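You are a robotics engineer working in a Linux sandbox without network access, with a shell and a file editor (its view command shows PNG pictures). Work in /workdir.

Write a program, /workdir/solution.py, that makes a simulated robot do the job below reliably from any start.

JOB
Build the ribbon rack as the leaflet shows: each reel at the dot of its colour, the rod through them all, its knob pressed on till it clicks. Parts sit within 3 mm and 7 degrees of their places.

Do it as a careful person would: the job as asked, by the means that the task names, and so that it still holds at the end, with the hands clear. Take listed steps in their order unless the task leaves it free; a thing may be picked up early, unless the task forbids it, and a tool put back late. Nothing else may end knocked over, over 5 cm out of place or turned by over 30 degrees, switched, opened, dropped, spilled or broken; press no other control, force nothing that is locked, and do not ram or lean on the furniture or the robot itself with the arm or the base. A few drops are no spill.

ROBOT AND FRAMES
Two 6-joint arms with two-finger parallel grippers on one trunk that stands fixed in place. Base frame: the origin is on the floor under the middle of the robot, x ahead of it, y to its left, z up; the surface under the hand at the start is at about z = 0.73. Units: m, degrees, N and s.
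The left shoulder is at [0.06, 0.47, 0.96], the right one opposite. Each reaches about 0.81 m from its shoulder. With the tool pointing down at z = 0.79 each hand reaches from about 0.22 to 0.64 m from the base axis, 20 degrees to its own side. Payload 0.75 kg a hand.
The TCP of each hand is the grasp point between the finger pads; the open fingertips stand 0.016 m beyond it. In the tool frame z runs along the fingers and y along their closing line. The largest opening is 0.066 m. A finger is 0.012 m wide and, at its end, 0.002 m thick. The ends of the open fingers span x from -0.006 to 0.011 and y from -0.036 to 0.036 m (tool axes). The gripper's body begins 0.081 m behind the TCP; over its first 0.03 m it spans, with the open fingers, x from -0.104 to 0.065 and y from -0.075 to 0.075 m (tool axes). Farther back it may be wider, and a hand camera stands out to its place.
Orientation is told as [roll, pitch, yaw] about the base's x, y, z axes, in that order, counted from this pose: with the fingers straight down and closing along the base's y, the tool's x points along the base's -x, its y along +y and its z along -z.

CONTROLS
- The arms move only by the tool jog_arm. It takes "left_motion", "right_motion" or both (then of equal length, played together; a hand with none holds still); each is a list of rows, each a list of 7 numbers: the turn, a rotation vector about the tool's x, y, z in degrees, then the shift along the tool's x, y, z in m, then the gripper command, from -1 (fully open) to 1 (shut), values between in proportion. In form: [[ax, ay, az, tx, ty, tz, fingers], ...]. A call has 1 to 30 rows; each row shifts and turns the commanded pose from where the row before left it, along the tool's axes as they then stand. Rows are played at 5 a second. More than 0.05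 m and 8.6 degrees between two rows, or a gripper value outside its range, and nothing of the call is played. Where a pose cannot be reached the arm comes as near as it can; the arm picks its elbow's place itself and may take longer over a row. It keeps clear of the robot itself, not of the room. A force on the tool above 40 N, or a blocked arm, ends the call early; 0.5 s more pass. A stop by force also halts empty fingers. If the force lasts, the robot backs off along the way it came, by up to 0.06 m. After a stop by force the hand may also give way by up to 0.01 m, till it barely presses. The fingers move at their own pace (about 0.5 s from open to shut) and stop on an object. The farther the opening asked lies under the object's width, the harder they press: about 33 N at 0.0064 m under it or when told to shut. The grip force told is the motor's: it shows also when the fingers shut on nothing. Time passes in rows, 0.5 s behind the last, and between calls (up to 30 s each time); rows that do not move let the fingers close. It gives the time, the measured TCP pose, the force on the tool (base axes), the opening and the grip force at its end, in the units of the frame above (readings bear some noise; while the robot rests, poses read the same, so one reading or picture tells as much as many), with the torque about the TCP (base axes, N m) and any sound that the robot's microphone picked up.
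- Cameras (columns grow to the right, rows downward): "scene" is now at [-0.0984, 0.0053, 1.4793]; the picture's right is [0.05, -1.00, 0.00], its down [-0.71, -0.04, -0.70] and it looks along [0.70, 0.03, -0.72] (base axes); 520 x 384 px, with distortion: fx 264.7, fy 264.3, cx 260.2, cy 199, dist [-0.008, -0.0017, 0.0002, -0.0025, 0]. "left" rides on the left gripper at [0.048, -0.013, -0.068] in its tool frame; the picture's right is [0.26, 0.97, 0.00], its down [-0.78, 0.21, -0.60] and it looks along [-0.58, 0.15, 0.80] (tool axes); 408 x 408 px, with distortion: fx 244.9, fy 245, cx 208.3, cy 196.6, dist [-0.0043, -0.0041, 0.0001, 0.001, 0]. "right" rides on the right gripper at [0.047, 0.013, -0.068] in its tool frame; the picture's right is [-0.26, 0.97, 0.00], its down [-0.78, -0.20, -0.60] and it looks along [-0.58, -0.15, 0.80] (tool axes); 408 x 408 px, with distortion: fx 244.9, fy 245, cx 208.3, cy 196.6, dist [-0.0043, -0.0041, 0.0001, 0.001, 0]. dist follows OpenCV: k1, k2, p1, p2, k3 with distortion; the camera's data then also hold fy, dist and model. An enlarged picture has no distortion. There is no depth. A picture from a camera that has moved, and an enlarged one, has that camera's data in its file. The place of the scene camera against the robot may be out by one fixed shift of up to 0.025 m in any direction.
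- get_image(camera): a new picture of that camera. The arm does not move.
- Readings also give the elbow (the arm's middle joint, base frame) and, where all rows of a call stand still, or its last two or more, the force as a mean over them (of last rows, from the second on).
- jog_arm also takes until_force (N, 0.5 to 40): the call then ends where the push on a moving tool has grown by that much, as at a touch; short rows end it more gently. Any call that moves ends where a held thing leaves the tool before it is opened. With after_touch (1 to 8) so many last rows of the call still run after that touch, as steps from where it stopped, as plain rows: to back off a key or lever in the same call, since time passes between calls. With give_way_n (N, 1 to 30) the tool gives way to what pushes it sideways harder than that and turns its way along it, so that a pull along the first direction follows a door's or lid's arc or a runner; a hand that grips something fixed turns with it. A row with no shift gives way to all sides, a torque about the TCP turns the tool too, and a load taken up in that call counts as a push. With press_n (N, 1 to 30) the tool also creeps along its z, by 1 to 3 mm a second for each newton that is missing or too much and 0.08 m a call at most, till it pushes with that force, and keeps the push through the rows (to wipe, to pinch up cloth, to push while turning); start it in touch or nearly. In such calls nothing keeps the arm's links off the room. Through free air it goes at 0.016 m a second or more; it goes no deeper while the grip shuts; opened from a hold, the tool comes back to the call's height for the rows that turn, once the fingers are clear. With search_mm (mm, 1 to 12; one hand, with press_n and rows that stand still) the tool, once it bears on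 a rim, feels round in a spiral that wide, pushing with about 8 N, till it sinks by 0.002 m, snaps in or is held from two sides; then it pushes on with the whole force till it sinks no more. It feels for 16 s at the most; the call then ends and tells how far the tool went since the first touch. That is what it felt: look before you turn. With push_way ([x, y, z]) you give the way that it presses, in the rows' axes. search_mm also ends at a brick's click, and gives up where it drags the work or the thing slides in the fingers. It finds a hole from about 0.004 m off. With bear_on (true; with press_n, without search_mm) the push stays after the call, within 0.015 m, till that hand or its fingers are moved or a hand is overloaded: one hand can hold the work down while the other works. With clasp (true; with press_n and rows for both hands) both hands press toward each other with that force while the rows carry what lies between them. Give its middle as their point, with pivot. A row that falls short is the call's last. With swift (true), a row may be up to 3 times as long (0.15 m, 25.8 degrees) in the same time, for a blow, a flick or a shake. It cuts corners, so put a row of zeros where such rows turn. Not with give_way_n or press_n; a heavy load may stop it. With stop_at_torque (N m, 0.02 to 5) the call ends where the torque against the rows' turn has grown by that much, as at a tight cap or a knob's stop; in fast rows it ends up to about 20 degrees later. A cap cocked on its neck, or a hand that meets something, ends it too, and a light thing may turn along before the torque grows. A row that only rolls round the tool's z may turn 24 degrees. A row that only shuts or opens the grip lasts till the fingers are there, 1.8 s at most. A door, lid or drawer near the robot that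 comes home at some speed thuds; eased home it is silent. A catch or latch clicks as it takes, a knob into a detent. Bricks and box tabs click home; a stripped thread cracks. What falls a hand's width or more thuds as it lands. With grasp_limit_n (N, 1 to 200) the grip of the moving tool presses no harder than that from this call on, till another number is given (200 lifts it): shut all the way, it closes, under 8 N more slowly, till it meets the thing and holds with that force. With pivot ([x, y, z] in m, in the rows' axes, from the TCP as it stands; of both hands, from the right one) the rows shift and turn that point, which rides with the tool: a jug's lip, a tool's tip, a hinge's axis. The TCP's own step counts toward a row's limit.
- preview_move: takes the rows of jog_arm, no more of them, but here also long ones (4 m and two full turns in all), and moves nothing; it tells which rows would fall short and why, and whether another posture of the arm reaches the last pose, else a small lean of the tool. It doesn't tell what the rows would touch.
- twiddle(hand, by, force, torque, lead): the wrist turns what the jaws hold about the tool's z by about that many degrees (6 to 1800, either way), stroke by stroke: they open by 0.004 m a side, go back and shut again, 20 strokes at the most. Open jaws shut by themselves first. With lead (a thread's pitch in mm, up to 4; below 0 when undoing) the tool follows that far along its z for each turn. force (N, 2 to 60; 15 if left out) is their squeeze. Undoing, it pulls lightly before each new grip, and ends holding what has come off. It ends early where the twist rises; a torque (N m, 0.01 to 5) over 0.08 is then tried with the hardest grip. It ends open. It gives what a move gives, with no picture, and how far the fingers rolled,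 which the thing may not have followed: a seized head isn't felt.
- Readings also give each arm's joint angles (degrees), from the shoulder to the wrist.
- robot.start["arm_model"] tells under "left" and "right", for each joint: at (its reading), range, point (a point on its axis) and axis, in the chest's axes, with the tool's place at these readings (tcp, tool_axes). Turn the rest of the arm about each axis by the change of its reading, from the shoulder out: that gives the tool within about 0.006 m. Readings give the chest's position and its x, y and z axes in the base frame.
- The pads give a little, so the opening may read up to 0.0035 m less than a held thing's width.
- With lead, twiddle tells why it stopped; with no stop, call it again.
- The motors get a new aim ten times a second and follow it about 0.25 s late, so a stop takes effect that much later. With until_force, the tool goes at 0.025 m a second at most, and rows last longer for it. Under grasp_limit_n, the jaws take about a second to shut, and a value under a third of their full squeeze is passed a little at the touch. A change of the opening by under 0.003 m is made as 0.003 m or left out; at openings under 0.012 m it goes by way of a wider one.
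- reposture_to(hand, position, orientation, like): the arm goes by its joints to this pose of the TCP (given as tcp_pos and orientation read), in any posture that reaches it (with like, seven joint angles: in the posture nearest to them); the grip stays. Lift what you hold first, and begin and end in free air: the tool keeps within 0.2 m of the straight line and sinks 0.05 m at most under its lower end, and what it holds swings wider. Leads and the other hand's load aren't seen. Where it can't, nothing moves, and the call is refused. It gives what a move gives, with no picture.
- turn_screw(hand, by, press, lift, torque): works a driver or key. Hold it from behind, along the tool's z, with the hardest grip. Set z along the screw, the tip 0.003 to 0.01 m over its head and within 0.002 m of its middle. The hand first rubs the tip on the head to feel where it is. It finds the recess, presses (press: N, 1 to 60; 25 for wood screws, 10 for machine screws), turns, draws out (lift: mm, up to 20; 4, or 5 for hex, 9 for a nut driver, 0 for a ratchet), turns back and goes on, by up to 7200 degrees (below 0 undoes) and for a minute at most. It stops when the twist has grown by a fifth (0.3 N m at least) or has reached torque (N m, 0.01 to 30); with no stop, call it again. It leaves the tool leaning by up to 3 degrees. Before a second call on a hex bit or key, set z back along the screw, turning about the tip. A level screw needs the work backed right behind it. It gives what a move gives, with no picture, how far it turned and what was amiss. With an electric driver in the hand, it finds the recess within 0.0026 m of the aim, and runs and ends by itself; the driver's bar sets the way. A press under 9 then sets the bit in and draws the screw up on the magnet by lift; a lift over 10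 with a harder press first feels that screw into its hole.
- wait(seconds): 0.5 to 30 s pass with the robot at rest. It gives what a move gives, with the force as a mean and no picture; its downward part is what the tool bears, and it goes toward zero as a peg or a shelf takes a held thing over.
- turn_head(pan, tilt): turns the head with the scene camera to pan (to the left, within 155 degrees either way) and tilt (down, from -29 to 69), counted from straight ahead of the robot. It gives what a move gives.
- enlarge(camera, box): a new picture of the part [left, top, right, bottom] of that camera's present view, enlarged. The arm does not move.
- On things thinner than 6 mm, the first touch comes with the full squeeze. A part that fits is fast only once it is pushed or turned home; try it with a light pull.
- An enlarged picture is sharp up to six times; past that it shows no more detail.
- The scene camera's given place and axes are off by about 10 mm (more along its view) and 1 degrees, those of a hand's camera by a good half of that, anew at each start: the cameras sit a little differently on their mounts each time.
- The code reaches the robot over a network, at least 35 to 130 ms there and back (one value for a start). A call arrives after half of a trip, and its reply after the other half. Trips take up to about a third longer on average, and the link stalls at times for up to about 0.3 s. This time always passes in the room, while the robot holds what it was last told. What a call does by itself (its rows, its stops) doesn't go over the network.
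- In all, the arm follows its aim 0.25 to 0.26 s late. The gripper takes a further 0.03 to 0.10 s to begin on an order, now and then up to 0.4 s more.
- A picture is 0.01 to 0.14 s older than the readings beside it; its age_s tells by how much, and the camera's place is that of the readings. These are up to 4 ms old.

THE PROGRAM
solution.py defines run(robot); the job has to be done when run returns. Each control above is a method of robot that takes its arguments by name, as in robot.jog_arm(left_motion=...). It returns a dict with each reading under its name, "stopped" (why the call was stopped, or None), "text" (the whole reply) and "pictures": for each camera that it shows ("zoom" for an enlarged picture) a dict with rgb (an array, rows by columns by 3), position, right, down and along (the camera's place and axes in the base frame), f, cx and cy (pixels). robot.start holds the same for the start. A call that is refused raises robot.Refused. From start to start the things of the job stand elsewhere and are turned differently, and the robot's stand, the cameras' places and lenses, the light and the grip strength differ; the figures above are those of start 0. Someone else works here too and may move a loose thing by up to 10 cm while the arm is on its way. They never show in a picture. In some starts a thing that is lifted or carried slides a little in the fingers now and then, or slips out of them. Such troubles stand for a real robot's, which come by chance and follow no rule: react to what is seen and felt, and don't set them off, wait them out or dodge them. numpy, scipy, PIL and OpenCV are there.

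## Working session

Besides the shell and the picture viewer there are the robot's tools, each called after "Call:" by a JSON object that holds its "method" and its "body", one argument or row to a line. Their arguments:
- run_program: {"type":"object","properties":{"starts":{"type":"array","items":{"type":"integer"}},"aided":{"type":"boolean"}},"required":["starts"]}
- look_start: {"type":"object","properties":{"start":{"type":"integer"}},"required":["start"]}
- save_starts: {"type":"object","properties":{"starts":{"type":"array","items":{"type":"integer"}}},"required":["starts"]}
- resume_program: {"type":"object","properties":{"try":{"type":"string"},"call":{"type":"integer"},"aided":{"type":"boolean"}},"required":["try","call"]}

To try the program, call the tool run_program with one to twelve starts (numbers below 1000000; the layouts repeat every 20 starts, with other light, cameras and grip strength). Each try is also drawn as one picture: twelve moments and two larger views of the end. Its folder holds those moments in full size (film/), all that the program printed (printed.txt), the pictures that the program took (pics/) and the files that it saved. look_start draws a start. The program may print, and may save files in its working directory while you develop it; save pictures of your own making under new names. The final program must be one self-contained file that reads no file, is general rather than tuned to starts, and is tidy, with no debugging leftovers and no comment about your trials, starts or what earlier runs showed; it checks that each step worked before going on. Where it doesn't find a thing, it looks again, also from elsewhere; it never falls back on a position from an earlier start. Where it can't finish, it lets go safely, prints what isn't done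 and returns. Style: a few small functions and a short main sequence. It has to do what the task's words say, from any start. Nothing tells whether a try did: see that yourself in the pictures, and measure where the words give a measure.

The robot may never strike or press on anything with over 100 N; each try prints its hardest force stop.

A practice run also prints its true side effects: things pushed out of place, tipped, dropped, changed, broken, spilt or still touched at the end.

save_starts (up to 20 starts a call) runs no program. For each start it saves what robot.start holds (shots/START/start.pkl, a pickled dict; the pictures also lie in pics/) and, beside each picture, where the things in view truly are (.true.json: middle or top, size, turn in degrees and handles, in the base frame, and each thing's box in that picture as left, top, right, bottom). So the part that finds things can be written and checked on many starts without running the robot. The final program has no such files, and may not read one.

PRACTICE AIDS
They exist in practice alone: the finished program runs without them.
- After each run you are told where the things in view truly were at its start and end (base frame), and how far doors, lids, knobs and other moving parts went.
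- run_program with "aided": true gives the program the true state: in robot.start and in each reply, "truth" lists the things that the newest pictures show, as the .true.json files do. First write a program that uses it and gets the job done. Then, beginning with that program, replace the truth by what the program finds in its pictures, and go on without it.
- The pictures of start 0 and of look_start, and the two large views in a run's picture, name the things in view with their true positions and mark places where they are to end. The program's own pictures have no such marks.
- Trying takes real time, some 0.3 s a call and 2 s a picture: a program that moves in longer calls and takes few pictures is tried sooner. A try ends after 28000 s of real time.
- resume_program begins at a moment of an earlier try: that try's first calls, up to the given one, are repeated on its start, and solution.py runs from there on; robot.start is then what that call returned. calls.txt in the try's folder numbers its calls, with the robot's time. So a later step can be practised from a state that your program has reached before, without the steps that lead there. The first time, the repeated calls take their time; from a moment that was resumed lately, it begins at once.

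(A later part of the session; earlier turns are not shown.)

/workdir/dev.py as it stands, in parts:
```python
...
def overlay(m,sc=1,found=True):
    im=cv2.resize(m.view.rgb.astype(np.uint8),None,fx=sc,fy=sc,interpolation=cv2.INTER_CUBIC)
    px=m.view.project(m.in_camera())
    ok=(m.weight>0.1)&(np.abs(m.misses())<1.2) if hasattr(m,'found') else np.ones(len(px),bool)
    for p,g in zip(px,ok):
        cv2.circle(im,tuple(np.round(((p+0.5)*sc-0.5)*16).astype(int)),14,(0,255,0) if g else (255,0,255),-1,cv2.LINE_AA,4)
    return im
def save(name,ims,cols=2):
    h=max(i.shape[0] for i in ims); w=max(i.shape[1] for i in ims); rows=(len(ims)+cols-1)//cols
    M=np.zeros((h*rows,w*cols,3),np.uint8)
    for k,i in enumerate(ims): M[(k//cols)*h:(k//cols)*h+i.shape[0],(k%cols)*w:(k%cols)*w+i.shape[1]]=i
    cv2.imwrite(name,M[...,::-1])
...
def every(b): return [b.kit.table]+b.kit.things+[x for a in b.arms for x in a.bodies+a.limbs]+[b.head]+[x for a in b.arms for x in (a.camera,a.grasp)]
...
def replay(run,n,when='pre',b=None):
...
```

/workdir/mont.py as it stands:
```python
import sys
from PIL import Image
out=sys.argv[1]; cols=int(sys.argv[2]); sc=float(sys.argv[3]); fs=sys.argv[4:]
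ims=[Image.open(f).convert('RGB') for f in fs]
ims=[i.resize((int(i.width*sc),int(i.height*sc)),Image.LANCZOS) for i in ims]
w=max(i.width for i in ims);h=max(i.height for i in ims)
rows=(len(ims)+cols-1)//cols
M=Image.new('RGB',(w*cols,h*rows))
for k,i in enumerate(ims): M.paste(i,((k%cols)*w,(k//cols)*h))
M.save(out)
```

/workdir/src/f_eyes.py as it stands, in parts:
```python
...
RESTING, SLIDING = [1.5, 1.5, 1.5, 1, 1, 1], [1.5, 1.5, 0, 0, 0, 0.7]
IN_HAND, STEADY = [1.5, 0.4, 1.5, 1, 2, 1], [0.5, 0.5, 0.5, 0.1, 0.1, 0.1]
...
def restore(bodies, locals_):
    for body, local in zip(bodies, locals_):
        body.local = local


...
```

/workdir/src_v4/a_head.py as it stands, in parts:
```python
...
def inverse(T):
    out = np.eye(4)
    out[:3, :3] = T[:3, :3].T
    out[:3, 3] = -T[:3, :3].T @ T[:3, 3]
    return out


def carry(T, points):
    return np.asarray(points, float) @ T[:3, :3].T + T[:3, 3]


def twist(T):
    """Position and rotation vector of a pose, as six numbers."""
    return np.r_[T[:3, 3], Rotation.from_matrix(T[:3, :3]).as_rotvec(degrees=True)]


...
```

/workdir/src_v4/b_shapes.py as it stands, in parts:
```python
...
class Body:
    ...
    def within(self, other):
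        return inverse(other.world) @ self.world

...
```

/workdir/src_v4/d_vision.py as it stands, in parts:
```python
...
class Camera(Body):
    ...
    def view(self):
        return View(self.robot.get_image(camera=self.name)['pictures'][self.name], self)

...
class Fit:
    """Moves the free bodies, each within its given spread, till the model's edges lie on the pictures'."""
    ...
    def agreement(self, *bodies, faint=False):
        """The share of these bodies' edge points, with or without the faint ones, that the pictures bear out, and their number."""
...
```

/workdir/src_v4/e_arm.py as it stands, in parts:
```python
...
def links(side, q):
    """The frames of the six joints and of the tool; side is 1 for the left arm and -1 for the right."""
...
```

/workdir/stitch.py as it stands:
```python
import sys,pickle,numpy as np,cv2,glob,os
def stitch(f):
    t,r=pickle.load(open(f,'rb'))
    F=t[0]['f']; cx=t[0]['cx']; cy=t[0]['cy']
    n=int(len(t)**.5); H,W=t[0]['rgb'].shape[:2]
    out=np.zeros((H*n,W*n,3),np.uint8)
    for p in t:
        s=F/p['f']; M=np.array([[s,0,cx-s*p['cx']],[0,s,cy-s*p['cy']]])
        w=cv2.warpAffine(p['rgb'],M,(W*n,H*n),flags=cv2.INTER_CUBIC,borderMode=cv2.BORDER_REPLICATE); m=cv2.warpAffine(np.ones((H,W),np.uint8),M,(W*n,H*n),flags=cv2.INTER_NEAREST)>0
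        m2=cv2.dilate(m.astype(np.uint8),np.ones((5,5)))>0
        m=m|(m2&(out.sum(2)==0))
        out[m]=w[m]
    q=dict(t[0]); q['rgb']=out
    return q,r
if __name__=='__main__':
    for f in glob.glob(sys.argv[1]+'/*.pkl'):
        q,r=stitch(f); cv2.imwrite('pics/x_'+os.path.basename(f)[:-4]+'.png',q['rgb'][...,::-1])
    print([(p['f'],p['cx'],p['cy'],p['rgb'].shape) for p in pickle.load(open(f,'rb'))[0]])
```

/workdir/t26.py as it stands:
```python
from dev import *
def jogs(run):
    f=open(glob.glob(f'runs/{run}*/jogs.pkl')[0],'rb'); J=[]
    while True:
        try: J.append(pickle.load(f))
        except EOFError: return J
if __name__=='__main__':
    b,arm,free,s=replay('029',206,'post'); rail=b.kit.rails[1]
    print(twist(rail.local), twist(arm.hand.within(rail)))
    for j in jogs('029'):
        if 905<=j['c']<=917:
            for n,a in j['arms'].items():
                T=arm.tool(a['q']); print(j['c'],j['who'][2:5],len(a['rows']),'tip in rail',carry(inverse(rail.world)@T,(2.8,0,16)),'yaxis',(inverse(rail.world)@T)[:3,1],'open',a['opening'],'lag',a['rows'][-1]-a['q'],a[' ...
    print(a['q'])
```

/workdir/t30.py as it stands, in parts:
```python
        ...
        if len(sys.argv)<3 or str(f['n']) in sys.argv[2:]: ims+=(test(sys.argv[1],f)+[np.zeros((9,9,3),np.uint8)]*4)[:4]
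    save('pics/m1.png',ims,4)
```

```bash
cd /workdir && cat > t48.py <<'E'
from dev import *
run=sys.argv[1]; b=None
for n in map(int,sys.argv[2:]):
    b,arm,free,s=replay(run,n,'post',b); rail=arm.held; base=b.kit.base; E=every(b)
    out='%d %s'%(n,len(b.views))
    post_=[x.local.copy() for x in E]
    for loose in (0,1):
        restore(E,post_)
        carriers={arm.hand:[2]*6,**{(v.camera.parent or v.camera):([2]*3+[1]*3 if loose else STEADY) for v in b.views[1:]}}
        fr={arm.grasp:[5]*6 if loose else IN_HAND,base:SLIDING,**carriers}
        fit=Fit(b.views,b.bodies,fr,b.things,(4,3,3))
        T=rail.within(base); ends=carry(T,[(0,-102,0),(0,102,0)]); ends=ends[np.argsort(ends[:,1])]-[(np.sign(T[0,3])*50,-102,48),(np.sign(T[0,3])*50,102,48)]
        out+=' | R %s L %s'%(ends[0].round(1),ends[1].round(1))
        if loose: out+=' sd %s'%np.sqrt(np.diag(fit.covariance)[:6])+' in hand %s'%twist(rail.within(arm.hand))[:3].round(1)
    print(out)
E
python3 t48.py 035_start32 183 184 185 186 187 188 189 190 191 193 194 195 197 198;  python3 t48.py 035_start28 189 190 191 192 198 199 200 201;  python3 t48.py 033 234 235 236 237 243 244 245 246
```

```text
183 3 | R [-1.1  0.8 51.3] L [-1.7  0.8 51.8] | R [-1.2  0.8 51.4] L [-1.7  0.8 51.8] sd [0.47 0.18 0.24 0.59 0.15 0.17] in hand [-35.5  -0.1  23.6]
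184 2 | R [-0.2  5.1 13.6] L [-2.1  5.  18.3] | R [ 0.3  6.4 12.8] L [-2.2  6.3 18.4] sd [1.03 0.22 0.37 0.74 0.27 0.25] in hand [-30.5   0.6  23.7]
185 2 | R [-1.3  3.1  8.4] L [-2.   3.1 11.1] | R [-1.1  3.8  8. ] L [-2.   3.8 11.2] sd [1.09 0.22 0.36 0.77 0.29 0.25] in hand [-30.4   0.6  23.8]
186 2 | R [1.9 0.2 7.3] L [ 1.3  0.2 11.4] | R [2.1 0.6 7. ] L [ 1.4  0.6 11.1] sd [1.09 0.26 0.45 0.9  0.3  0.28] in hand [-30.    0.8  25. ]
187 3 | R [-3.4 -0.2 51.6] L [-2.4 -0.2 49. ] | R [-3.8 -1.9 52.1] L [-2.6 -1.9 49.6] sd [1.01 0.21 0.31 0.64 0.18 0.2 ] in hand [-33.5  -0.5  22.5]
188 2 | R [ 2.1  0.8 20.8] L [ 1.1  0.8 23.4] | R [ 2.3  1.4 20.5] L [ 1.1  1.3 23.3] sd [0.93 0.22 0.36 0.7  0.26 0.22] in hand [-29.6   0.6  24.3]
189 2 | R [-0.5  0.6 18.8] L [ 0.5  0.6 18.7] | R [-0.5  0.8 18.7] L [ 0.5  0.8 18.6] sd [0.95 0.22 0.4  0.78 0.25 0.24] in hand [-30.    0.6  24.5]
190 2 | R [ 3.3 -0.8  7.3] L [ 2.4 -0.8 11.4] | R [ 3.3 -0.8  7.4] L [ 2.5 -0.9 11.5] sd [1.   0.22 0.37 0.76 0.28 0.25] in hand [-30.3   0.7  25.3]
191 3 | R [-1.  -2.2 60.9] L [ 1.3 -2.2 56.9] | R [-1.1 -4.2 61. ] L [ 1.1 -4.2 57.2] sd [1.01 0.24 0.31 0.78 0.19 0.22] in hand [-33.6  -0.3  23.8]
193 2 | R [ 1.9 -0.5 19.3] L [ 1.2 -0.5 18.4] | R [ 2.1 -0.1 19. ] L [ 1.2 -0.1 18.2] sd [1.   0.21 0.38 0.72 0.28 0.23] in hand [-29.1   0.6  25. ]
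194 2 | R [ 3.8 -0.3  7. ] L [ 2.9 -0.4 11.4] | R [ 3.7 -0.5  7.1] L [ 2.9 -0.5 11.6] sd [1.   0.21 0.35 0.69 0.29 0.23] in hand [-29.8   0.7  26.1]
195 3 | R [-2.9 -1.2 56.1] L [-0.8 -1.3 51.6] | R [-2.9 -1.3 56.2] L [-0.8 -1.3 51.7] sd [1.2  0.22 0.33 0.68 0.2  0.21] in hand [-30.5  -0.3  23.8]
197 2 | R [-1.   1.6 12.4] L [-1.1  1.6 13.3] | R [-1.1  1.6 12.5] L [-1.1  1.6 13.3] sd [1.08 0.23 0.37 0.77 0.29 0.25] in hand [-30.    0.7  26.1]
198 2 | R [ 2.6 -0.8  7. ] L [ 3.  -0.8 11.8] | R [ 2.6 -0.7  7. ] L [ 3.  -0.8 11.9] sd [1.06 0.21 0.35 0.69 0.3  0.23] in hand [-29.6   0.7  27. ]
189 3 | R [ 1.4 -3.8 52.2] L [ 2.5 -3.8 54.2] | R [ 1.4 -3.8 52.2] L [ 2.5 -3.9 54.2] sd [0.39 0.32 0.73 0.71 0.19 0.65] in hand [-75.3   0.2  84. ]
190 2 | R [-1.8 -0.2 21.3] L [-1.  -0.2 20.3] | R [-1.8 -0.2 21.3] L [-0.9 -0.2 20.2] sd [0.3  0.28 0.45 0.66 0.2  0.59] in hand [-73.9  -0.2  84. ]
191 2 | R [-0.9 -1.6 14.8] L [-0.3 -1.6 14. ] | R [-1.  -1.8 14.8] L [-0.2 -1.8 13.8] sd [0.29 0.25 0.46 0.63 0.22 0.57] in hand [-73.   -0.5  83.3]
192 2 | R [1.  1.5 1.7] L [0.5 1.5 2.3] | R [1.  1.6 1.8] L [0.5 1.6 2.4] sd [0.64 0.39 1.02 0.73 0.37 0.57] in hand [-73.7   0.2  83.4]
198 3 | R [-1.5 -2.8 58.7] L [ 1.2 -2.8 55.8] | R [-1.5 -2.7 58.7] L [ 1.2 -2.8 55.9] sd [0.25 0.19 0.18 0.54 0.12 0.15] in hand [-34.9  -0.1  25.1]
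199 2 | R [-1.2  0.7 20.9] L [-0.8  0.7 21.4] | R [-1.2  0.7 20.8] L [-0.8  0.7 21.4] sd [0.63 0.23 0.29 0.68 0.17 0.17] in hand [-34.9  -0.1  25. ]
200 2 | R [-1.  -0.4 12.4] L [-0.1 -0.4 12.7] | R [-1.  -0.6 12.5] L [-0.1 -0.6 12.6] sd [0.71 0.26 0.32 0.77 0.22 0.19] in hand [-35.4  -0.   24.7]
201 2 | R [1.3 2.2 0. ] L [1.3 2.2 1.3] | R [ 1.3  2.3 -0. ] L [1.3 2.3 1.4] sd [0.76 0.26 0.37 0.88 0.22 0.25] in hand [-35.4   0.   24.9]
234 3 | R [-1.4 -3.5 51. ] L [ 0.7 -3.6 50.6] | R [-1.5 -3.6 51.1] L [ 0.7 -3.6 50.5] sd [0.19 0.19 0.26 0.65 0.12 0.2 ] in hand [-97.8   0.4  39.6]
235 2 | R [-0.1 -0.7 18.7] L [ 0.3 -0.7 18.4] | R [-0.1 -0.7 18.8] L [ 0.3 -0.7 18.3] sd [0.29 0.2  0.33 0.72 0.14 0.22] in hand [-97.3   0.6  39.7]
236 2 | R [ 0.6 -1.  17. ] L [ 0.8 -1.  16.1] | R [ 0.6 -1.  17. ] L [ 0.7 -1.  16.1] sd [0.27 0.21 0.38 0.7  0.15 0.21] in hand [-97.3   0.5  39.4]
237 2 | R [0.8 1.1 1.5] L [1.4 1.1 1.6] | R [0.8 1.4 1.4] L [1.2 1.4 1.8] sd [0.57 0.35 0.96 0.8  0.32 0.26] in hand [-97.2   0.2  40.4]
243 3 | R [-1.7 -1.4 53.9] L [ 0.4 -1.4 53.1] | R [-1.7 -1.4 53.9] L [ 0.3 -1.5 53. ] sd [0.2  0.19 0.16 0.64 0.1  0.18] in hand [ 4.1 -0.  14.6]
244 2 | R [-0.2  0.9 20. ] L [ 1.2  0.9 21.3] | R [-0.2  0.9 20. ] L [ 1.2  0.9 21.3] sd [0.37 0.29 0.32 1.12 0.19 0.31] in hand [ 4.1 -0.1 15.2]
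245 2 | R [-1.5 -0.2 14.5] L [-1.2 -0.2 14. ] | R [-1.5 -0.2 14.5] L [-1.2 -0.2 14. ] sd [0.36 0.32 0.44 1.26 0.23 0.35] in hand [ 4.2 -0.1 14.8]
246 2 | R [ 1.   1.7 -0.5] L [1.1 1.7 0.3] | R [ 1.   1.7 -0.6] L [1.1 1.7 0.3] sd [0.42 0.25 0.46 0.86 0.26 0.24] in hand [ 4.5 -0.  14.7]
```

```bash
cd /workdir && cat > t48.py <<'E'
from dev import *
run=sys.argv[1]; b=None
for n in map(int,sys.argv[2:]):
    b,arm,free,s=replay(run,n,'post',b); rail=arm.held; base=b.kit.base; E=every(b); k=b.kit
    out='%d %s'%(n,len(b.views))
    post_=[x.local.copy() for x in E]
    for mode in (0,1,2):
        restore(E,post_)
        carriers={arm.hand:[2]*6,**{(v.camera.parent or v.camera):([2]*3+[1]*3 if mode==2 else STEADY) for v in b.views[1:]}}
        fr={arm.grasp:[5]*6,base:SLIDING,**carriers}
        if mode: fr.update({r:RESTING for r in k.reels+k.dividers})
        if mode==2: fr[arm.camera]=[1,1,1,.3,.3,.3]
        fit=Fit(b.views,b.bodies,fr,b.things,(7,4,3,3))
        T=rail.within(base); ends=carry(T,[(0,-102,0),(0,102,0)]); ends=ends[np.argsort(ends[:,1])]-[(np.sign(T[0,3])*50,-102,48),(np.sign(T[0,3])*50,102,48)]
        out+=' | R %s L %s'%(ends[0].round(1),ends[1].round(1))+' %.1f %.2f'%(twist(rail.within(arm.hand))[0],fit.agreement()[0])
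    print(out)
print([twist(inverse(post_[E.index(r)])@r.local)[:3].round(1) for r in k.reels])
E
python3 t48.py 035_start32 183 184 185 186 187 188 189 190 191 197 198
```

```text
183 3 | R [-1.2  0.7 51.4] L [-1.7  0.7 51.8] -35.5 0.81 | R [-1.2  0.8 51.4] L [-1.8  0.8 51.9] -35.4 0.84 | R [-1.4  0.8 51.5] L [-1.9  0.8 51.8] -35.4 0.85
184 2 | R [ 0.3  6.4 12.7] L [-2.2  6.3 18.4] -30.5 0.79 | R [ 0.3  6.1 13. ] L [-1.7  6.  18.6] -30.8 0.81 | R [ 0.3  6.1 13.1] L [-1.7  6.  18.4] -30.8 0.81
185 2 | R [-1.   3.8  8. ] L [-2.   3.8 11. ] -30.4 0.81 | R [-1.   3.8  8.1] L [-1.5  3.7 11. ] -30.3 0.82 | R [-1.2  3.6  8.4] L [-1.5  3.5 11. ] -30.5 0.81
186 2 | R [2.3 0.7 6.9] L [3.  0.7 6.9] -29.4 0.81 | R [2.3 0.8 6.8] L [3.4 0.8 7.1] -29.2 0.82 | R [2.2 0.5 7.2] L [3.4 0.5 7.1] -29.6 0.82
187 3 | R [-3.8 -2.  52.1] L [-2.6 -2.1 49.6] -33.7 0.82 | R [-3.7 -2.  52.1] L [-2.6 -2.  49.5] -33.7 0.83 | R [-3.7 -0.8 52. ] L [-2.7 -0.9 49.4] -32.5 0.83
188 2 | R [ 2.3  1.3 20.5] L [ 1.1  1.3 23.3] -29.7 0.79 | R [ 2.1  1.  20.7] L [ 1.4  1.  23. ] -29.9 0.80 | R [ 2.   1.  20.9] L [ 1.3  1.  23. ] -30.0 0.79
189 2 | R [-0.4  0.7 18.7] L [ 0.5  0.7 18.6] -30.0 0.76 | R [-0.6  0.2 19.1] L [ 0.7  0.2 18.4] -30.5 0.77 | R [-0.6  0.1 19.2] L [ 0.7  0.1 18.4] -30.5 0.77
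190 2 | R [ 3.3 -0.9  7.4] L [ 2.4 -0.9 11.4] -30.3 0.81 | R [ 3.2 -1.1  7.6] L [ 2.7 -1.1 11. ] -30.1 0.81 | R [ 3.1 -1.1  7.7] L [ 2.7 -1.2 11. ] -30.2 0.80
191 3 | R [-1.4 -2.3 61.4] L [ 1.3 -2.4 56.8] -31.8 0.82 | R [-0.8  0.6 60.6] L [ 1.4  0.5 56.9] -29.0 0.83 | R [-0.8  0.6 60.5] L [ 1.4  0.5 56.8] -29.0 0.83
197 2 | R [-1.   1.6 12.5] L [-1.1  1.6 13.2] -29.9 0.79 | R [-1.4  0.5 13.3] L [-0.8  0.5 13. ] -30.5 0.81 | R [-1.5  0.6 13.3] L [-0.8  0.6 13. ] -30.6 0.80
198 2 | R [ 2.5 -0.9  7.1] L [ 2.9 -1.  11.8] -29.8 0.78 | R [ 2.5 -1.1  7.3] L [ 3.1 -1.2 11.1] -29.3 0.81 | R [ 2.5 -1.2  7.4] L [ 3.  -1.2 11.2] -29.4 0.81
[array([-0.5,  0.2,  0.2]), array([ 0.4, -0.4,  0.3]), array([-0.1,  0.1,  0.3]), array([0.3, 0. , 0.3]), array([-0.1,  0.3,  0.4]), array([-0.2,  0.4,  1. ])]
```

```bash
cd /workdir && cat > t47.py <<'E'
from dev import *
ims=[]
for n in (183,187,191,195):
    b,arm,free,s=replay('035_start32',n,'post')
    fit=Fit(b.views,b.bodies,{arm.grasp:[.01]*6},b.things,(3,))
    m=fit.marks[2]; m.view.rgb=255*(m.view.rgb/200).clip(0,1)**.7; ims.append(overlay(m,2))
save('pics/m1.png',ims,2)
E
python3 t47.py
```

```text
(no output)
```

View /workdir/pics/m1.png

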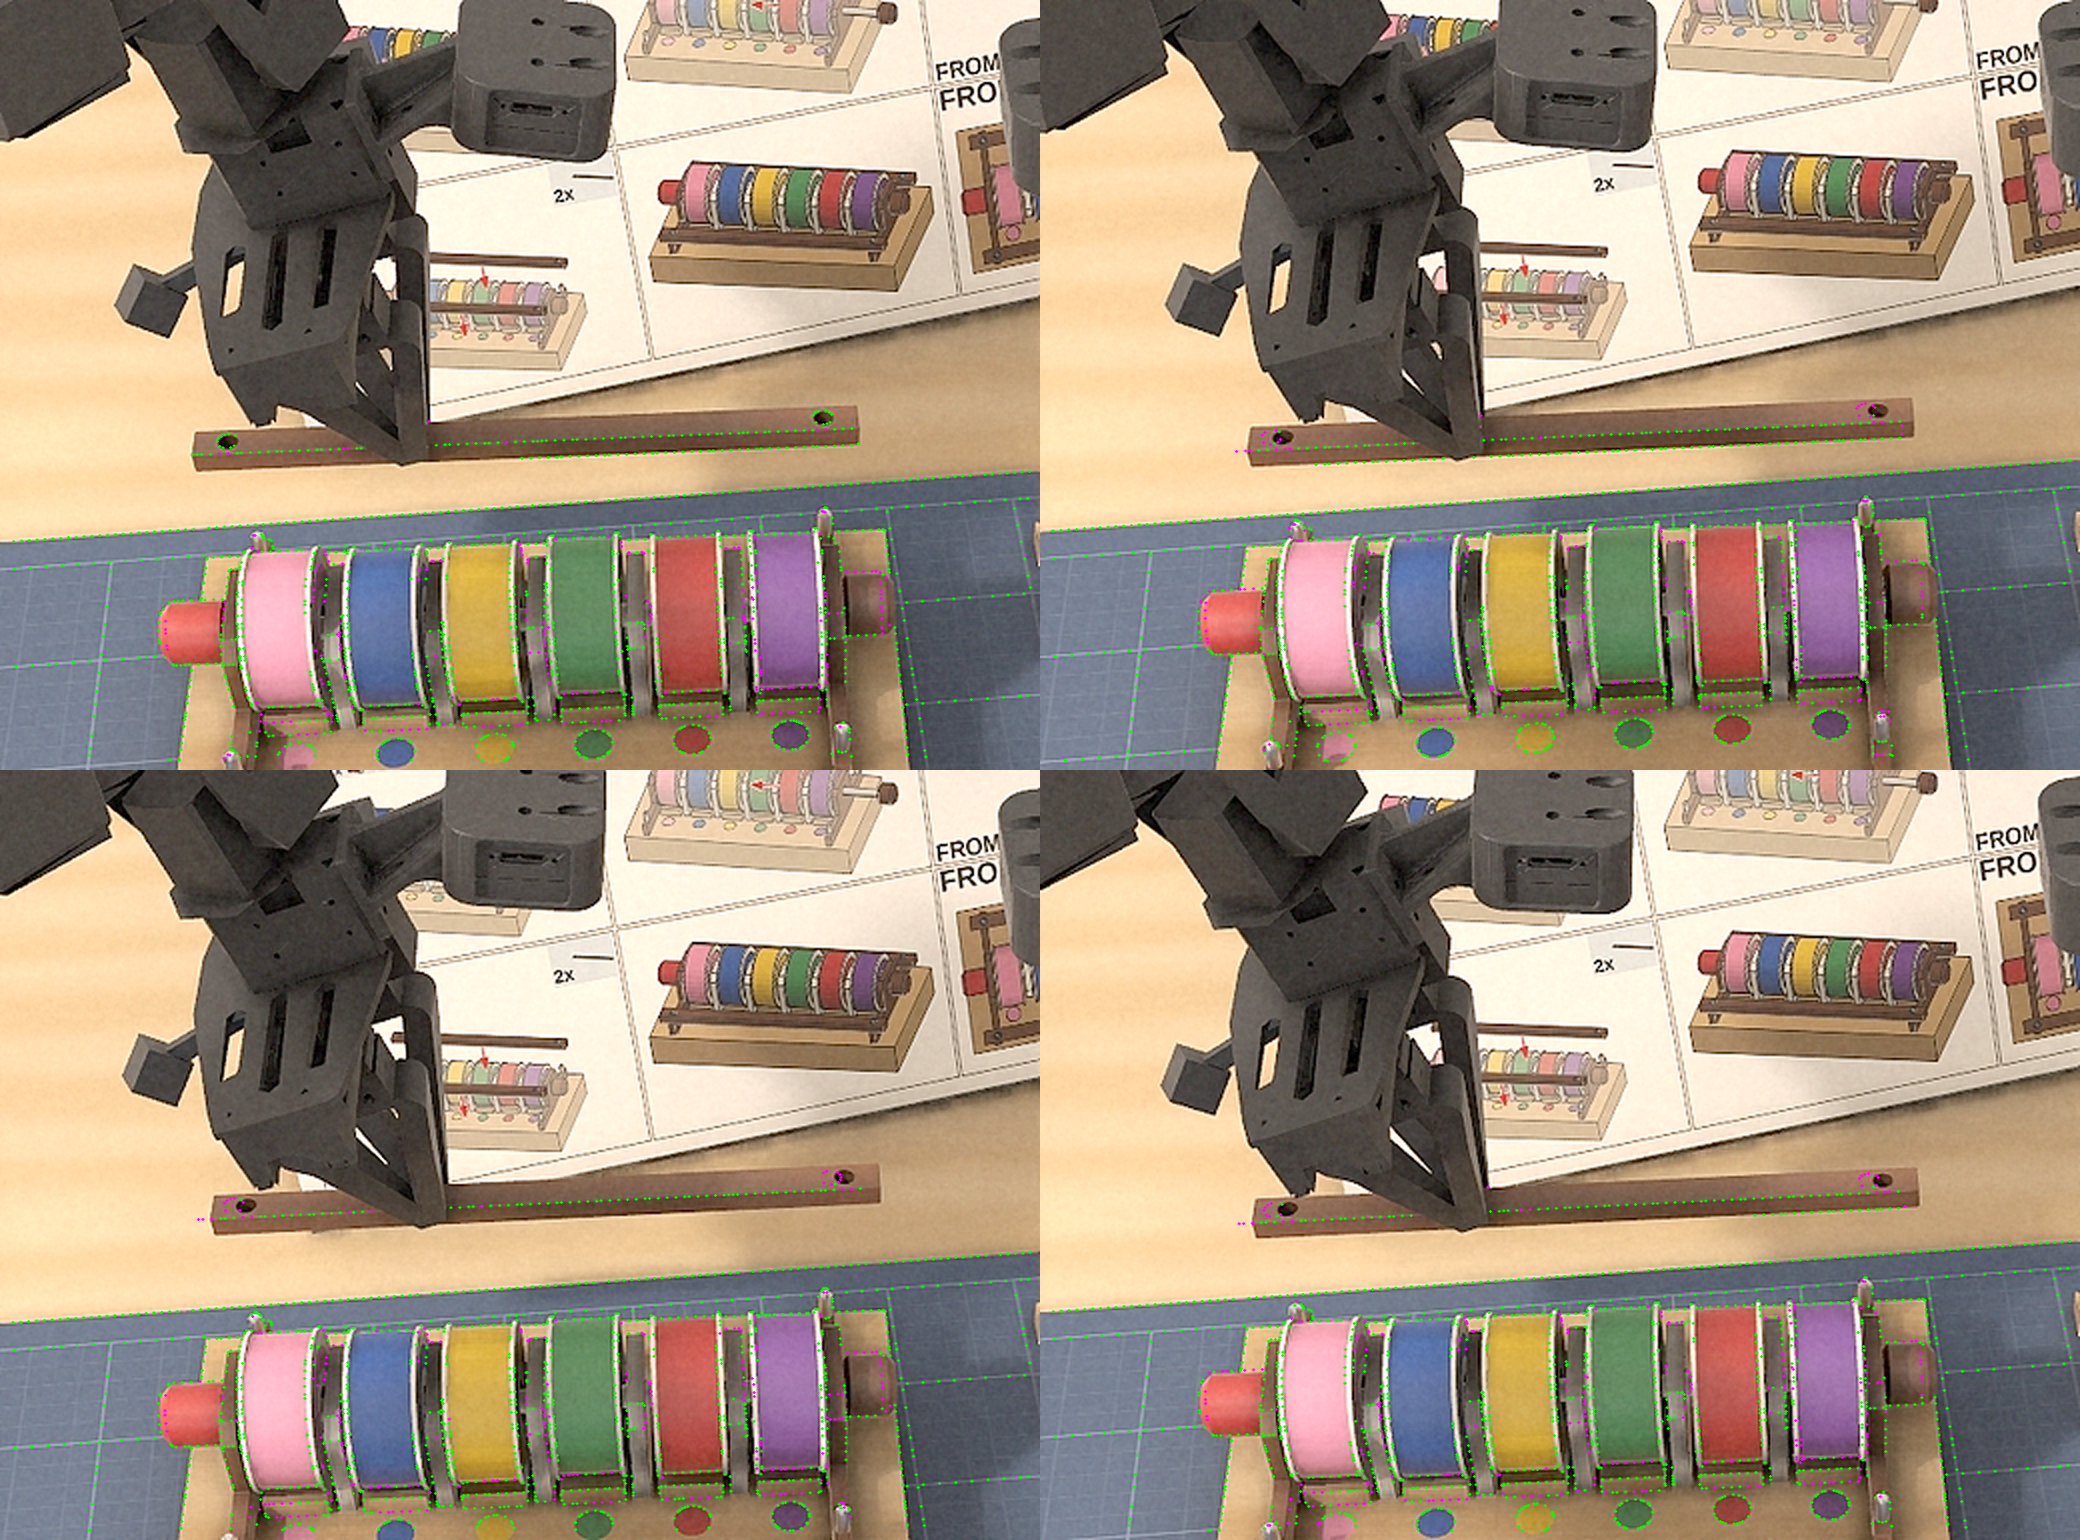

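```bash
cd /workdir && cat exp/r0.py; cat > t49.py <<'E'
from t26 import *
for run,c0,c1 in (('035_start43',948,956),('035_start39',969,977)):
  for j in jogs(run):
    if c0<=j['c']<=c1:
        for n,a in j['arms'].items():
            s=1 if n=='left' else -1; L=links(s,a['q']); M=links(-s,a['mate'])
            print(j['c'],n[0],j['who'][2:4],'q',a['q'].round(0),'lag',(a['rows'][-1]-a['q']).round(0),'tcp',L[-1][:3,3].round(0),'z',L[-1][:3,2].round(1),'x',L[-1][:3,0].round(1),'wrist',L[3][:3,3].round(0),'elb',L[2][:3,3].round(0),'mate',M[-1][:3,3].round(0),M[3][:3,3].round(0))
E
python3 t49.py | sed 's/\. / /g; s/  */ /g' | cut -c1-250; grep -h "robot's body" runs/*/log.txt | wc -l; grep -c "robot's body" runs/*/log.txt | grep -v ":0"
```

```text
def resumed(robot,run,n,call,shut=()):
    import glob
    def load(name):
        f=open(glob.glob(f'/workdir/runs/{run}*/{name}.pkl')[0],'rb'); out=[]
        while True:
            try: out.append(pickle.load(f))
            except EOFError: return out
    b=Bench(robot); E=every(b); s=[s for s in load('states') if s['n']==n][0]
    for x,T,p,ps in zip(E,s['post'],s['parent'],s['paints']):
        if not any(x in a.bodies+a.limbs for a in b.arms): x.local=T.copy(); x.parent=E[p] if p>=0 else None
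        for so,q in zip(x.solids,ps): so.paint=q
    for a,e,h in zip(b.arms,s['errors'],s['held']):
        a.errors=e.copy(); a.doubt=np.diag([.1,.1,.1,.2,.2,.3,1,1,.5,.1])**2; a.held=E[h] if h>=0 else None; a.reckon()
        js=[j['arms'][a.name] for j in load('jogs') if j['c']<=call and a.name in j['arms']]
        if js and np.abs(js[-1]['rows'][-1]-a.q).max()<3: a.aim=js[-1]['rows'][-1].copy()
        a.width=0 if a.held or a.name in shut else a.opening
    return b
def reels_of(kit):
    dots=[s for s in kit.base.solids if s.paint in COLOURS]
    return [[r for r in kit.reels if any(s.paint==d.paint for s in r.solids)][0] for d in dots]
948 l ['let_go', 'put'] q [ 71 45 95 -71 47 -54.] lag [ 0 0 -0 1 -0 -1.] tcp [355 46 762.] z [ 0.7 -0 -0.7] x [0.7 0 0.7] wrist [208 48 897.] elb [ 144 228 1128.] mate [ 503 -162 864.] [ 498 -220 1056.]
949 l ['glide', 'let_go'] q [ 72 43 97 -71 49 -53.] lag [ 2 -3 1 2 1 -2.] tcp [344 51 772.] z [ 0.7 -0 -0.7] x [0.7 0 0.7] wrist [196 51 906.] elb [ 137 233 1137.] mate [ 503 -162 864.] [ 498 -220 1056.]
952 l ['travel', 'travel_both'] q [ 19 33 80 20 66 -81.] lag [-1 1 0 -1 -1 0.] tcp [509 244 872.] z [-0.1 -0.3 -0.9] x [ 0 0.9 -0.3] wrist [ 522 306 1062.] elb [ 262 399 1179.] mate [ 503 -162 864.] [ 499 -219 1055.]
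953 r ['travel', 'travel_both'] q [ 75 40 85 -63 42 -82.] lag [ 0 0 1 1 -1 -1.] tcp [323 50 841.] z [ 0.7 0.3 -0.7] x [0.6 0.3 0.7] wrist [184 -2 976.] elb [ 122 -238 1150.] mate [509 244 870.] [ 522 307 1060.]
954 r ['travel', 'travel_both'] q [ 75 40 86 -64 42 -82.] lag [ 1 3 0 -3 -2 4.] tcp [321 50 839.] z [ 0.7 0.3 -0.7] x [0.6 0.3 0.7] wrist [184 -3 974.] elb [ 122 -238 1150.] mate [509 244 870.] [ 522 307 1059.]
955 r ['travel', 'travel_both'] q [ 75 40 86 -64 42 -82.] lag [ 1 3 0 -3 -2 4.] tcp [321 50 838.] z [ 0.7 0.3 -0.7] x [0.6 0.3 0.7] wrist [184 -4 973.] elb [ 121 -238 1150.] mate [509 244 870.] [ 522 307 1059.]
956 r ['travel', 'travel_both'] q [ 75 40 86 -64 42 -82.] lag [ 1 3 0 -3 -2 4.] tcp [321 49 838.] z [ 0.7 0.3 -0.7] x [0.6 0.3 0.7] wrist [184 -4 973.] elb [ 121 -238 1150.] mate [508 244 870.] [ 522 307 1059.]
969 l ['<genexpr>', 'put'] q [ 13 46 92 77 58 -130.] lag [ 5 0 -0 1 0 -0.] tcp [513 194 800.] z [ 0 -0.9 -0.5] x [-0 0.5 -0.9] wrist [507 365 904.] elb [ 311 411 1125.] mate [535 -50 807.] [ 521 -189 951.]
969 r ['<genexpr>', 'put'] q [ 31 53 65 52 45 -95.] lag [ 5 -0 0 2 -1 -1.] tcp [535 -50 807.] z [ 0.1 0.7 -0.7] x [ 0.1 -0.7 -0.7] wrist [ 521 -189 951.] elb [ 295 -326 1093.] mate [513 194 800.] [507 365 904.]
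970 l ['<genexpr>', 'put'] q [ 13 46 92 78 58 -130.] lag [ 0 0 -0 -0 -0 0.] tcp [512 194 800.] z [ 0 -0.9 -0.5] x [-0 0.5 -0.9] wrist [507 366 903.] elb [ 311 411 1125.] mate [535 -50 807.] [ 521 -189 950.]
970 r ['<genexpr>', 'put'] q [ 31 53 65 52 45 -96.] lag [ 0 0 1 -0 -1 0.] tcp [535 -50 807.] z [ 0.1 0.7 -0.7] x [ 0.1 -0.7 -0.7] wrist [ 521 -189 950.] elb [ 295 -326 1093.] mate [512 194 800.] [507 366 903.]
971 l ['<genexpr>', 'put'] q [ 13 46 92 78 58 -130.] lag [ 6 0 -0 1 1 -0.] tcp [513 195 800.] z [ 0 -0.9 -0.5] x [-0 0.5 -0.9] wrist [507 366 903.] elb [ 311 411 1125.] mate [535 -49 807.] [ 521 -188 951.]
971 r ['<genexpr>', 'put'] q [ 31 53 65 52 45 -95.] lag [ 7 -0 0 3 -1 -1.] tcp [535 -49 807.] z [ 0.1 0.7 -0.7] x [ 0.1 -0.7 -0.7] wrist [ 521 -188 951.] elb [ 295 -326 1092.] mate [513 195 800.] [507 366 903.]
972 l ['<genexpr>', 'put'] q [ 13 46 92 77 58 -130.] lag [ 0 0 -0 -0 -0 -0.] tcp [513 195 800.] z [ 0 -0.9 -0.5] x [-0 0.5 -0.9] wrist [507 366 903.] elb [ 311 412 1125.] mate [536 -49 807.] [ 521 -188 951.]
972 r ['<genexpr>', 'put'] q [ 31 53 65 52 45 -96.] lag [ 0 -0 1 1 -1 -0.] tcp [536 -49 807.] z [ 0.1 0.7 -0.7] x [ 0.1 -0.7 -0.7] wrist [ 521 -188 951.] elb [ 295 -326 1092.] mate [513 195 800.] [507 366 903.]
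973 l ['<genexpr>', 'put'] q [ 13 46 92 78 58 -130.] lag [ 8 0 -0 2 1 -0.] tcp [512 195 800.] z [ 0 -0.9 -0.5] x [-0 0.5 -0.9] wrist [507 366 903.] elb [ 311 412 1125.] mate [535 -49 807.] [ 521 -188 951.]
973 r ['<genexpr>', 'put'] q [ 31 53 65 52 45 -95.] lag [ 9 -0 0 4 -1 -0.] tcp [535 -49 807.] z [ 0.1 0.7 -0.7] x [ 0.1 -0.7 -0.7] wrist [ 521 -188 951.] elb [ 295 -326 1092.] mate [512 195 800.] [507 366 903.]
974 l ['<genexpr>', 'put'] q [ 13 46 92 78 58 -130.] lag [ 0 0 -0 -0 -0 -0.] tcp [513 195 800.] z [ 0 -0.9 -0.5] x [-0 0.5 -0.9] wrist [507 366 903.] elb [ 311 412 1126.] mate [535 -49 807.] [ 521 -188 950.]
974 r ['<genexpr>', 'put'] q [ 31 53 65 52 45 -96.] lag [ 0 -0 1 0 -1 -0.] tcp [535 -49 807.] z [ 0.1 0.7 -0.7] x [ 0.1 -0.7 -0.7] wrist [ 521 -188 950.] elb [ 295 -326 1092.] mate [513 195 800.] [507 366 903.]
975 l ['<genexpr>', 'put'] q [ 13 46 92 78 58 -131.] lag [10 0 -1 2 1 1.] tcp [512 195 800.] z [ 0 -0.9 -0.5] x [-0 0.5 -0.9] wrist [506 366 903.] elb [ 311 412 1125.] mate [534 -49 807.] [ 517 -190 948.]
975 r ['<genexpr>', 'put'] q [ 31 53 67 54 43 -97.] lag [11 0 -1 2 1 1.] tcp [534 -49 807.] z [ 0.1 0.7 -0.7] x [ 0.1 -0.7 -0.7] wrist [ 517 -190 948.] elb [ 294 -327 1095.] mate [512 195 800.] [506 366 903.]
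976 l ['<genexpr>', 'put'] q [ 13 46 92 78 58 -130.] lag [ 0 0 -0 -1 -0 0.] tcp [512 194 800.] z [ 0 -0.9 -0.5] x [-0 0.5 -0.9] wrist [506 366 903.] elb [ 311 411 1125.] mate [534 -50 807.] [ 518 -188 950.]
976 r ['<genexpr>', 'put'] q [ 32 53 66 53 43 -96.] lag [ 0 0 -0 -0 0 0.] tcp [534 -50 807.] z [ 0.1 0.7 -0.7] x [ 0.1 -0.7 -0.7] wrist [ 518 -188 950.] elb [ 294 -326 1095.] mate [512 194 800.] [506 366 903.]
198
runs/032_start61/log.txt:1
runs/035_start43/log.txt:197
```

```bash
cd /workdir && awk '/^plan.*rod/{p=1} p' runs/035_start39/log.txt | grep -v "^  *File\|~~\|^    " | tail -27 | cut -c1-200; grep -h -B3 -A1 "heard: snap" runs/0[23]*/log.txt | grep -E "both|snap" | cut -c1-120 | uniq | head -50
```

```text
put c917 1534s [('knob', array([ 1.2,  0.0,  0.9,  0.5, -0.1, -0.2]))] base [52.6 19.6  3.5]
plan c917 1534s knob cost 5.0 right tilt 45 across 22 at [-0.0  8.2 11.2] -> base [  -0.0 -116.0   59.0    0.0    0.0  180.0]
  s209 c922 grasp l 0.90 | hand 0.8/0.2 | base 0.1/0.0 (0.98 129)
  s210 c923 grasp r 0.86 | hand 1.7/0.4 | knob 0.4/0.2 (1.00 38) | base 0.4/0.0 (0.87 152)
  s211 c925 grasp r 0.97 | hand 0.5/0.2 | knob 0.1/0.2 (1.00 43) | base 0.3/0.1 (1.00 108)
  s212 c933 grasp r 0.96 | hand 0.3/0.2 | knob 0.2/0.1 (1.00 49) | base 0.0/0.0 (1.00 107)
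grasp c937 1560s knob open 20.8 grip err [ 1.3 -0.4  0.3  0.0  0.2 -0.0]
  s213 c938 take r 0.83 | hand 0.2/0.2 | knob 0.7/0.0 (0.57 46) | base 0.1/0.0 (1.00 104)
  s214 c945 attempt r 0.83 | hand 0.7/0.2 | grasp 0.8/0.7 (0.72 69) | base 0.3/0.1 (0.98 242) miss [ 0.8 37.2 22.4 -0.1 -0.5  0.2]
  s215 c947 grasp l 0.83 | hand 0.9/0.3 | rod 0.3/0.1 (0.00 0) | base 0.3/0.0 (1.00 61)
  s216 c949 grasp l 0.81 | hand 0.5/0.1 | rod 0.0/0.1 (0.00 0) | base 0.2/0.0 (1.00 48)
grasp c954 1596s rod open 20.2 grip err [ 0.4  0.7  1.0  0.0 -0.1 -0.0]
  s217 c958 press_on_knob r 0.83 | hand 0.4/0.1 | grasp 0.3/1.4 (0.84 62) | base 0.2/0.0 (0.94 289) miss [ 3.4 20.0  1.0 -1.6 -0.2  0.6]
  s218 c968 press_on_knob r 0.79 | hand 0.2/0.1 | grasp 0.0/0.1 (0.79 67) | base 0.1/0.0 (0.96 281) miss [-1.3  3.3  1.0  0.3  0.5  0.3]
   both c969 [-1.9, 16.0, 3.8] [-6.9, -20.1, 3.6] None None
   both c970 [-2.5, 2.0, 3.9] [-4.6, -5.3, 4.4] None None
   both c971 [-3.0, 20.0, 3.7] [-6.5, -22.3, 2.7] None None
   both c972 [-5.8, 5.3, 4.5] [-6.9, -6.8, 3.2] None None
   TEXT 973 stopped in row 3 (right hand): the arm was blocked; the commanded pose is now the measured one
   both c973 [-2.4, 0.5, 3.5] [-0.9, 0.0, 1.1] None stopped in row 3 (right hand): the arm was blocked; the commanded pose is now the measured one
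   both c974 [-3.9, 3.2, 3.9] [-2.7, -4.0, 6.6] None None
   TEXT 975 stopped in row 3 (right hand): the arm was blocked; the commanded pose is now the measured one
   both c975 [-2.3, 0.7, 0.0] [0.3, -0.1, 1.9] None stopped in row 3 (right hand): the arm was blocked; the commanded pose is now the measured one
   both c976 [-1.9, 0.7, 4.0] [-3.4, -2.9, 1.9] None None
Traceback (most recent call last):
Refused: row 3 steps farther than a row can; nothing moved

   TEXT 153 heard: snap | stopped in row 6 (left hand): the arm was blocked; the commanded pose is now the measured one
 push 15 [array([ 0.2, -5.6,  1.9]), array([ 0.8, -0.4,  0.1])] ['4.4', '1.3'] [-1.1  0.2  0.4] [-0.4 -0.5  0.5] 21.1 20
heard: snap
move_both c690 1147s [-1.9 16.6  1.9] [ -0.6 -14.4   2.2] None
move_both c691 1153s [-3.2  2.3  1.6] [-0.1 -0.8  3.9] None
   TEXT 692 heard: snap
move_both c692 1159s [-1.7 21.5  1.4] [ -0.9 -19.9   1.5] snap
   both c718 [-1.5, 1.8, 1.6] [-0.5, -0.1, 0.5] None None
   both c719 [1.6, 21.1, 1.5] [0.4, -22.4, 0.7] None None
   both c720 [-1.6, 2.8, 1.1] [-1.7, -2.2, 0.0] None None
   TEXT 721 heard: snap
   both c721 [0.1, 23.0, 0.7] [0.2, -24.1, -0.3] snap None
   both c833 [-2.3, 16.7, 2.6] [-0.9, -14.9, 2.4] None None
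   both c834 [-1.8, 1.1, 1.5] [0.5, 1.5, 1.4] None None
   TEXT 835 heard: snap
   both c835 [-1.3, 20.4, 2.6] [-0.6, -20.1, 1.2] snap None
   both c766 [-2.3, 3.9, 2.5] [-2.8, -3.8, 4.1] None None
   both c767 [-1.6, 21.3, 4.6] [-2.3, -22.1, 2.5] None None
   both c768 [-1.5, 3.8, 3.1] [-0.6, -2.6, 2.3] None None
   TEXT 769 heard: snap | stopped in row 3 (left hand): the arm was blocked; the commanded pose is now the measured one
   both c769 [-1.3, 0.1, 0.7] [0.1, -0.8, 0.4] snap stopped in row 3 (left hand): the arm was blocked; the commanded pos
   both c969 [-1.5, 15.3, 3.4] [-2.7, -16.4, 1.3] None None
   both c970 [-1.9, 1.8, 2.8] [-2.8, -1.8, 3.7] None None
   TEXT 971 heard: snap
   both c971 [-1.9, 20.4, 1.4] [-2.3, -20.7, 2.2] snap None
   both c1309 [-3.0, 3.8, 1.9] [-4.2, -4.3, 4.2] None None
   both c1310 [-2.0, 22.4, 3.2] [-3.1, -22.8, 3.6] None None
   both c1311 [-2.2, 3.5, 2.6] [-3.7, -3.6, 5.9] None None
   TEXT 1312 heard: snap
   both c1312 [0.5, 22.7, 1.0] [-0.5, -22.4, 2.3] snap None
   both c780 [-0.8, 2.4, 2.6] [-2.1, -2.1, 2.8] None None
   both c781 [-3.2, 23.6, 2.6] [-2.1, -21.6, 1.5] None None
   both c782 [-1.5, 2.6, 2.5] [-2.4, -2.1, 2.5] None None
   TEXT 783 heard: snap | stopped in row 3 (left hand): the arm was blocked; the commanded pose is now the measured one
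   both c783 [-0.3, -1.1, -0.1] [-1.3, -0.7, 1.0] snap stopped in row 3 (left hand): the arm was blocked; the commanded 
   TEXT 761 heard: snap
   both c761 [-1.3, 16.3, 3.6] [-0.2, -14.7, 2.0] snap None
```

```bash
cd /workdir && ls runs/035_start39/s2[2-9]*.jpg | tail -3; python3 mont.py pics/m1.png 1 1 $(ls runs/035_start39/s*.jpg | tail -2); ls exp; sed -n '/def clasp\|clasp/p' exp/*.py | head
```

```text
common.py
debug.py
drop.py
e1.py
e2.py
e3.py
e4.py
e5.py
e6.py
e7.py
r0.py
r1.py
r2.py
r3.py
r4.py
r5.pyls: cannot access 'runs/035_start39/s2[2-9]*.jpg': No such file or directory
```

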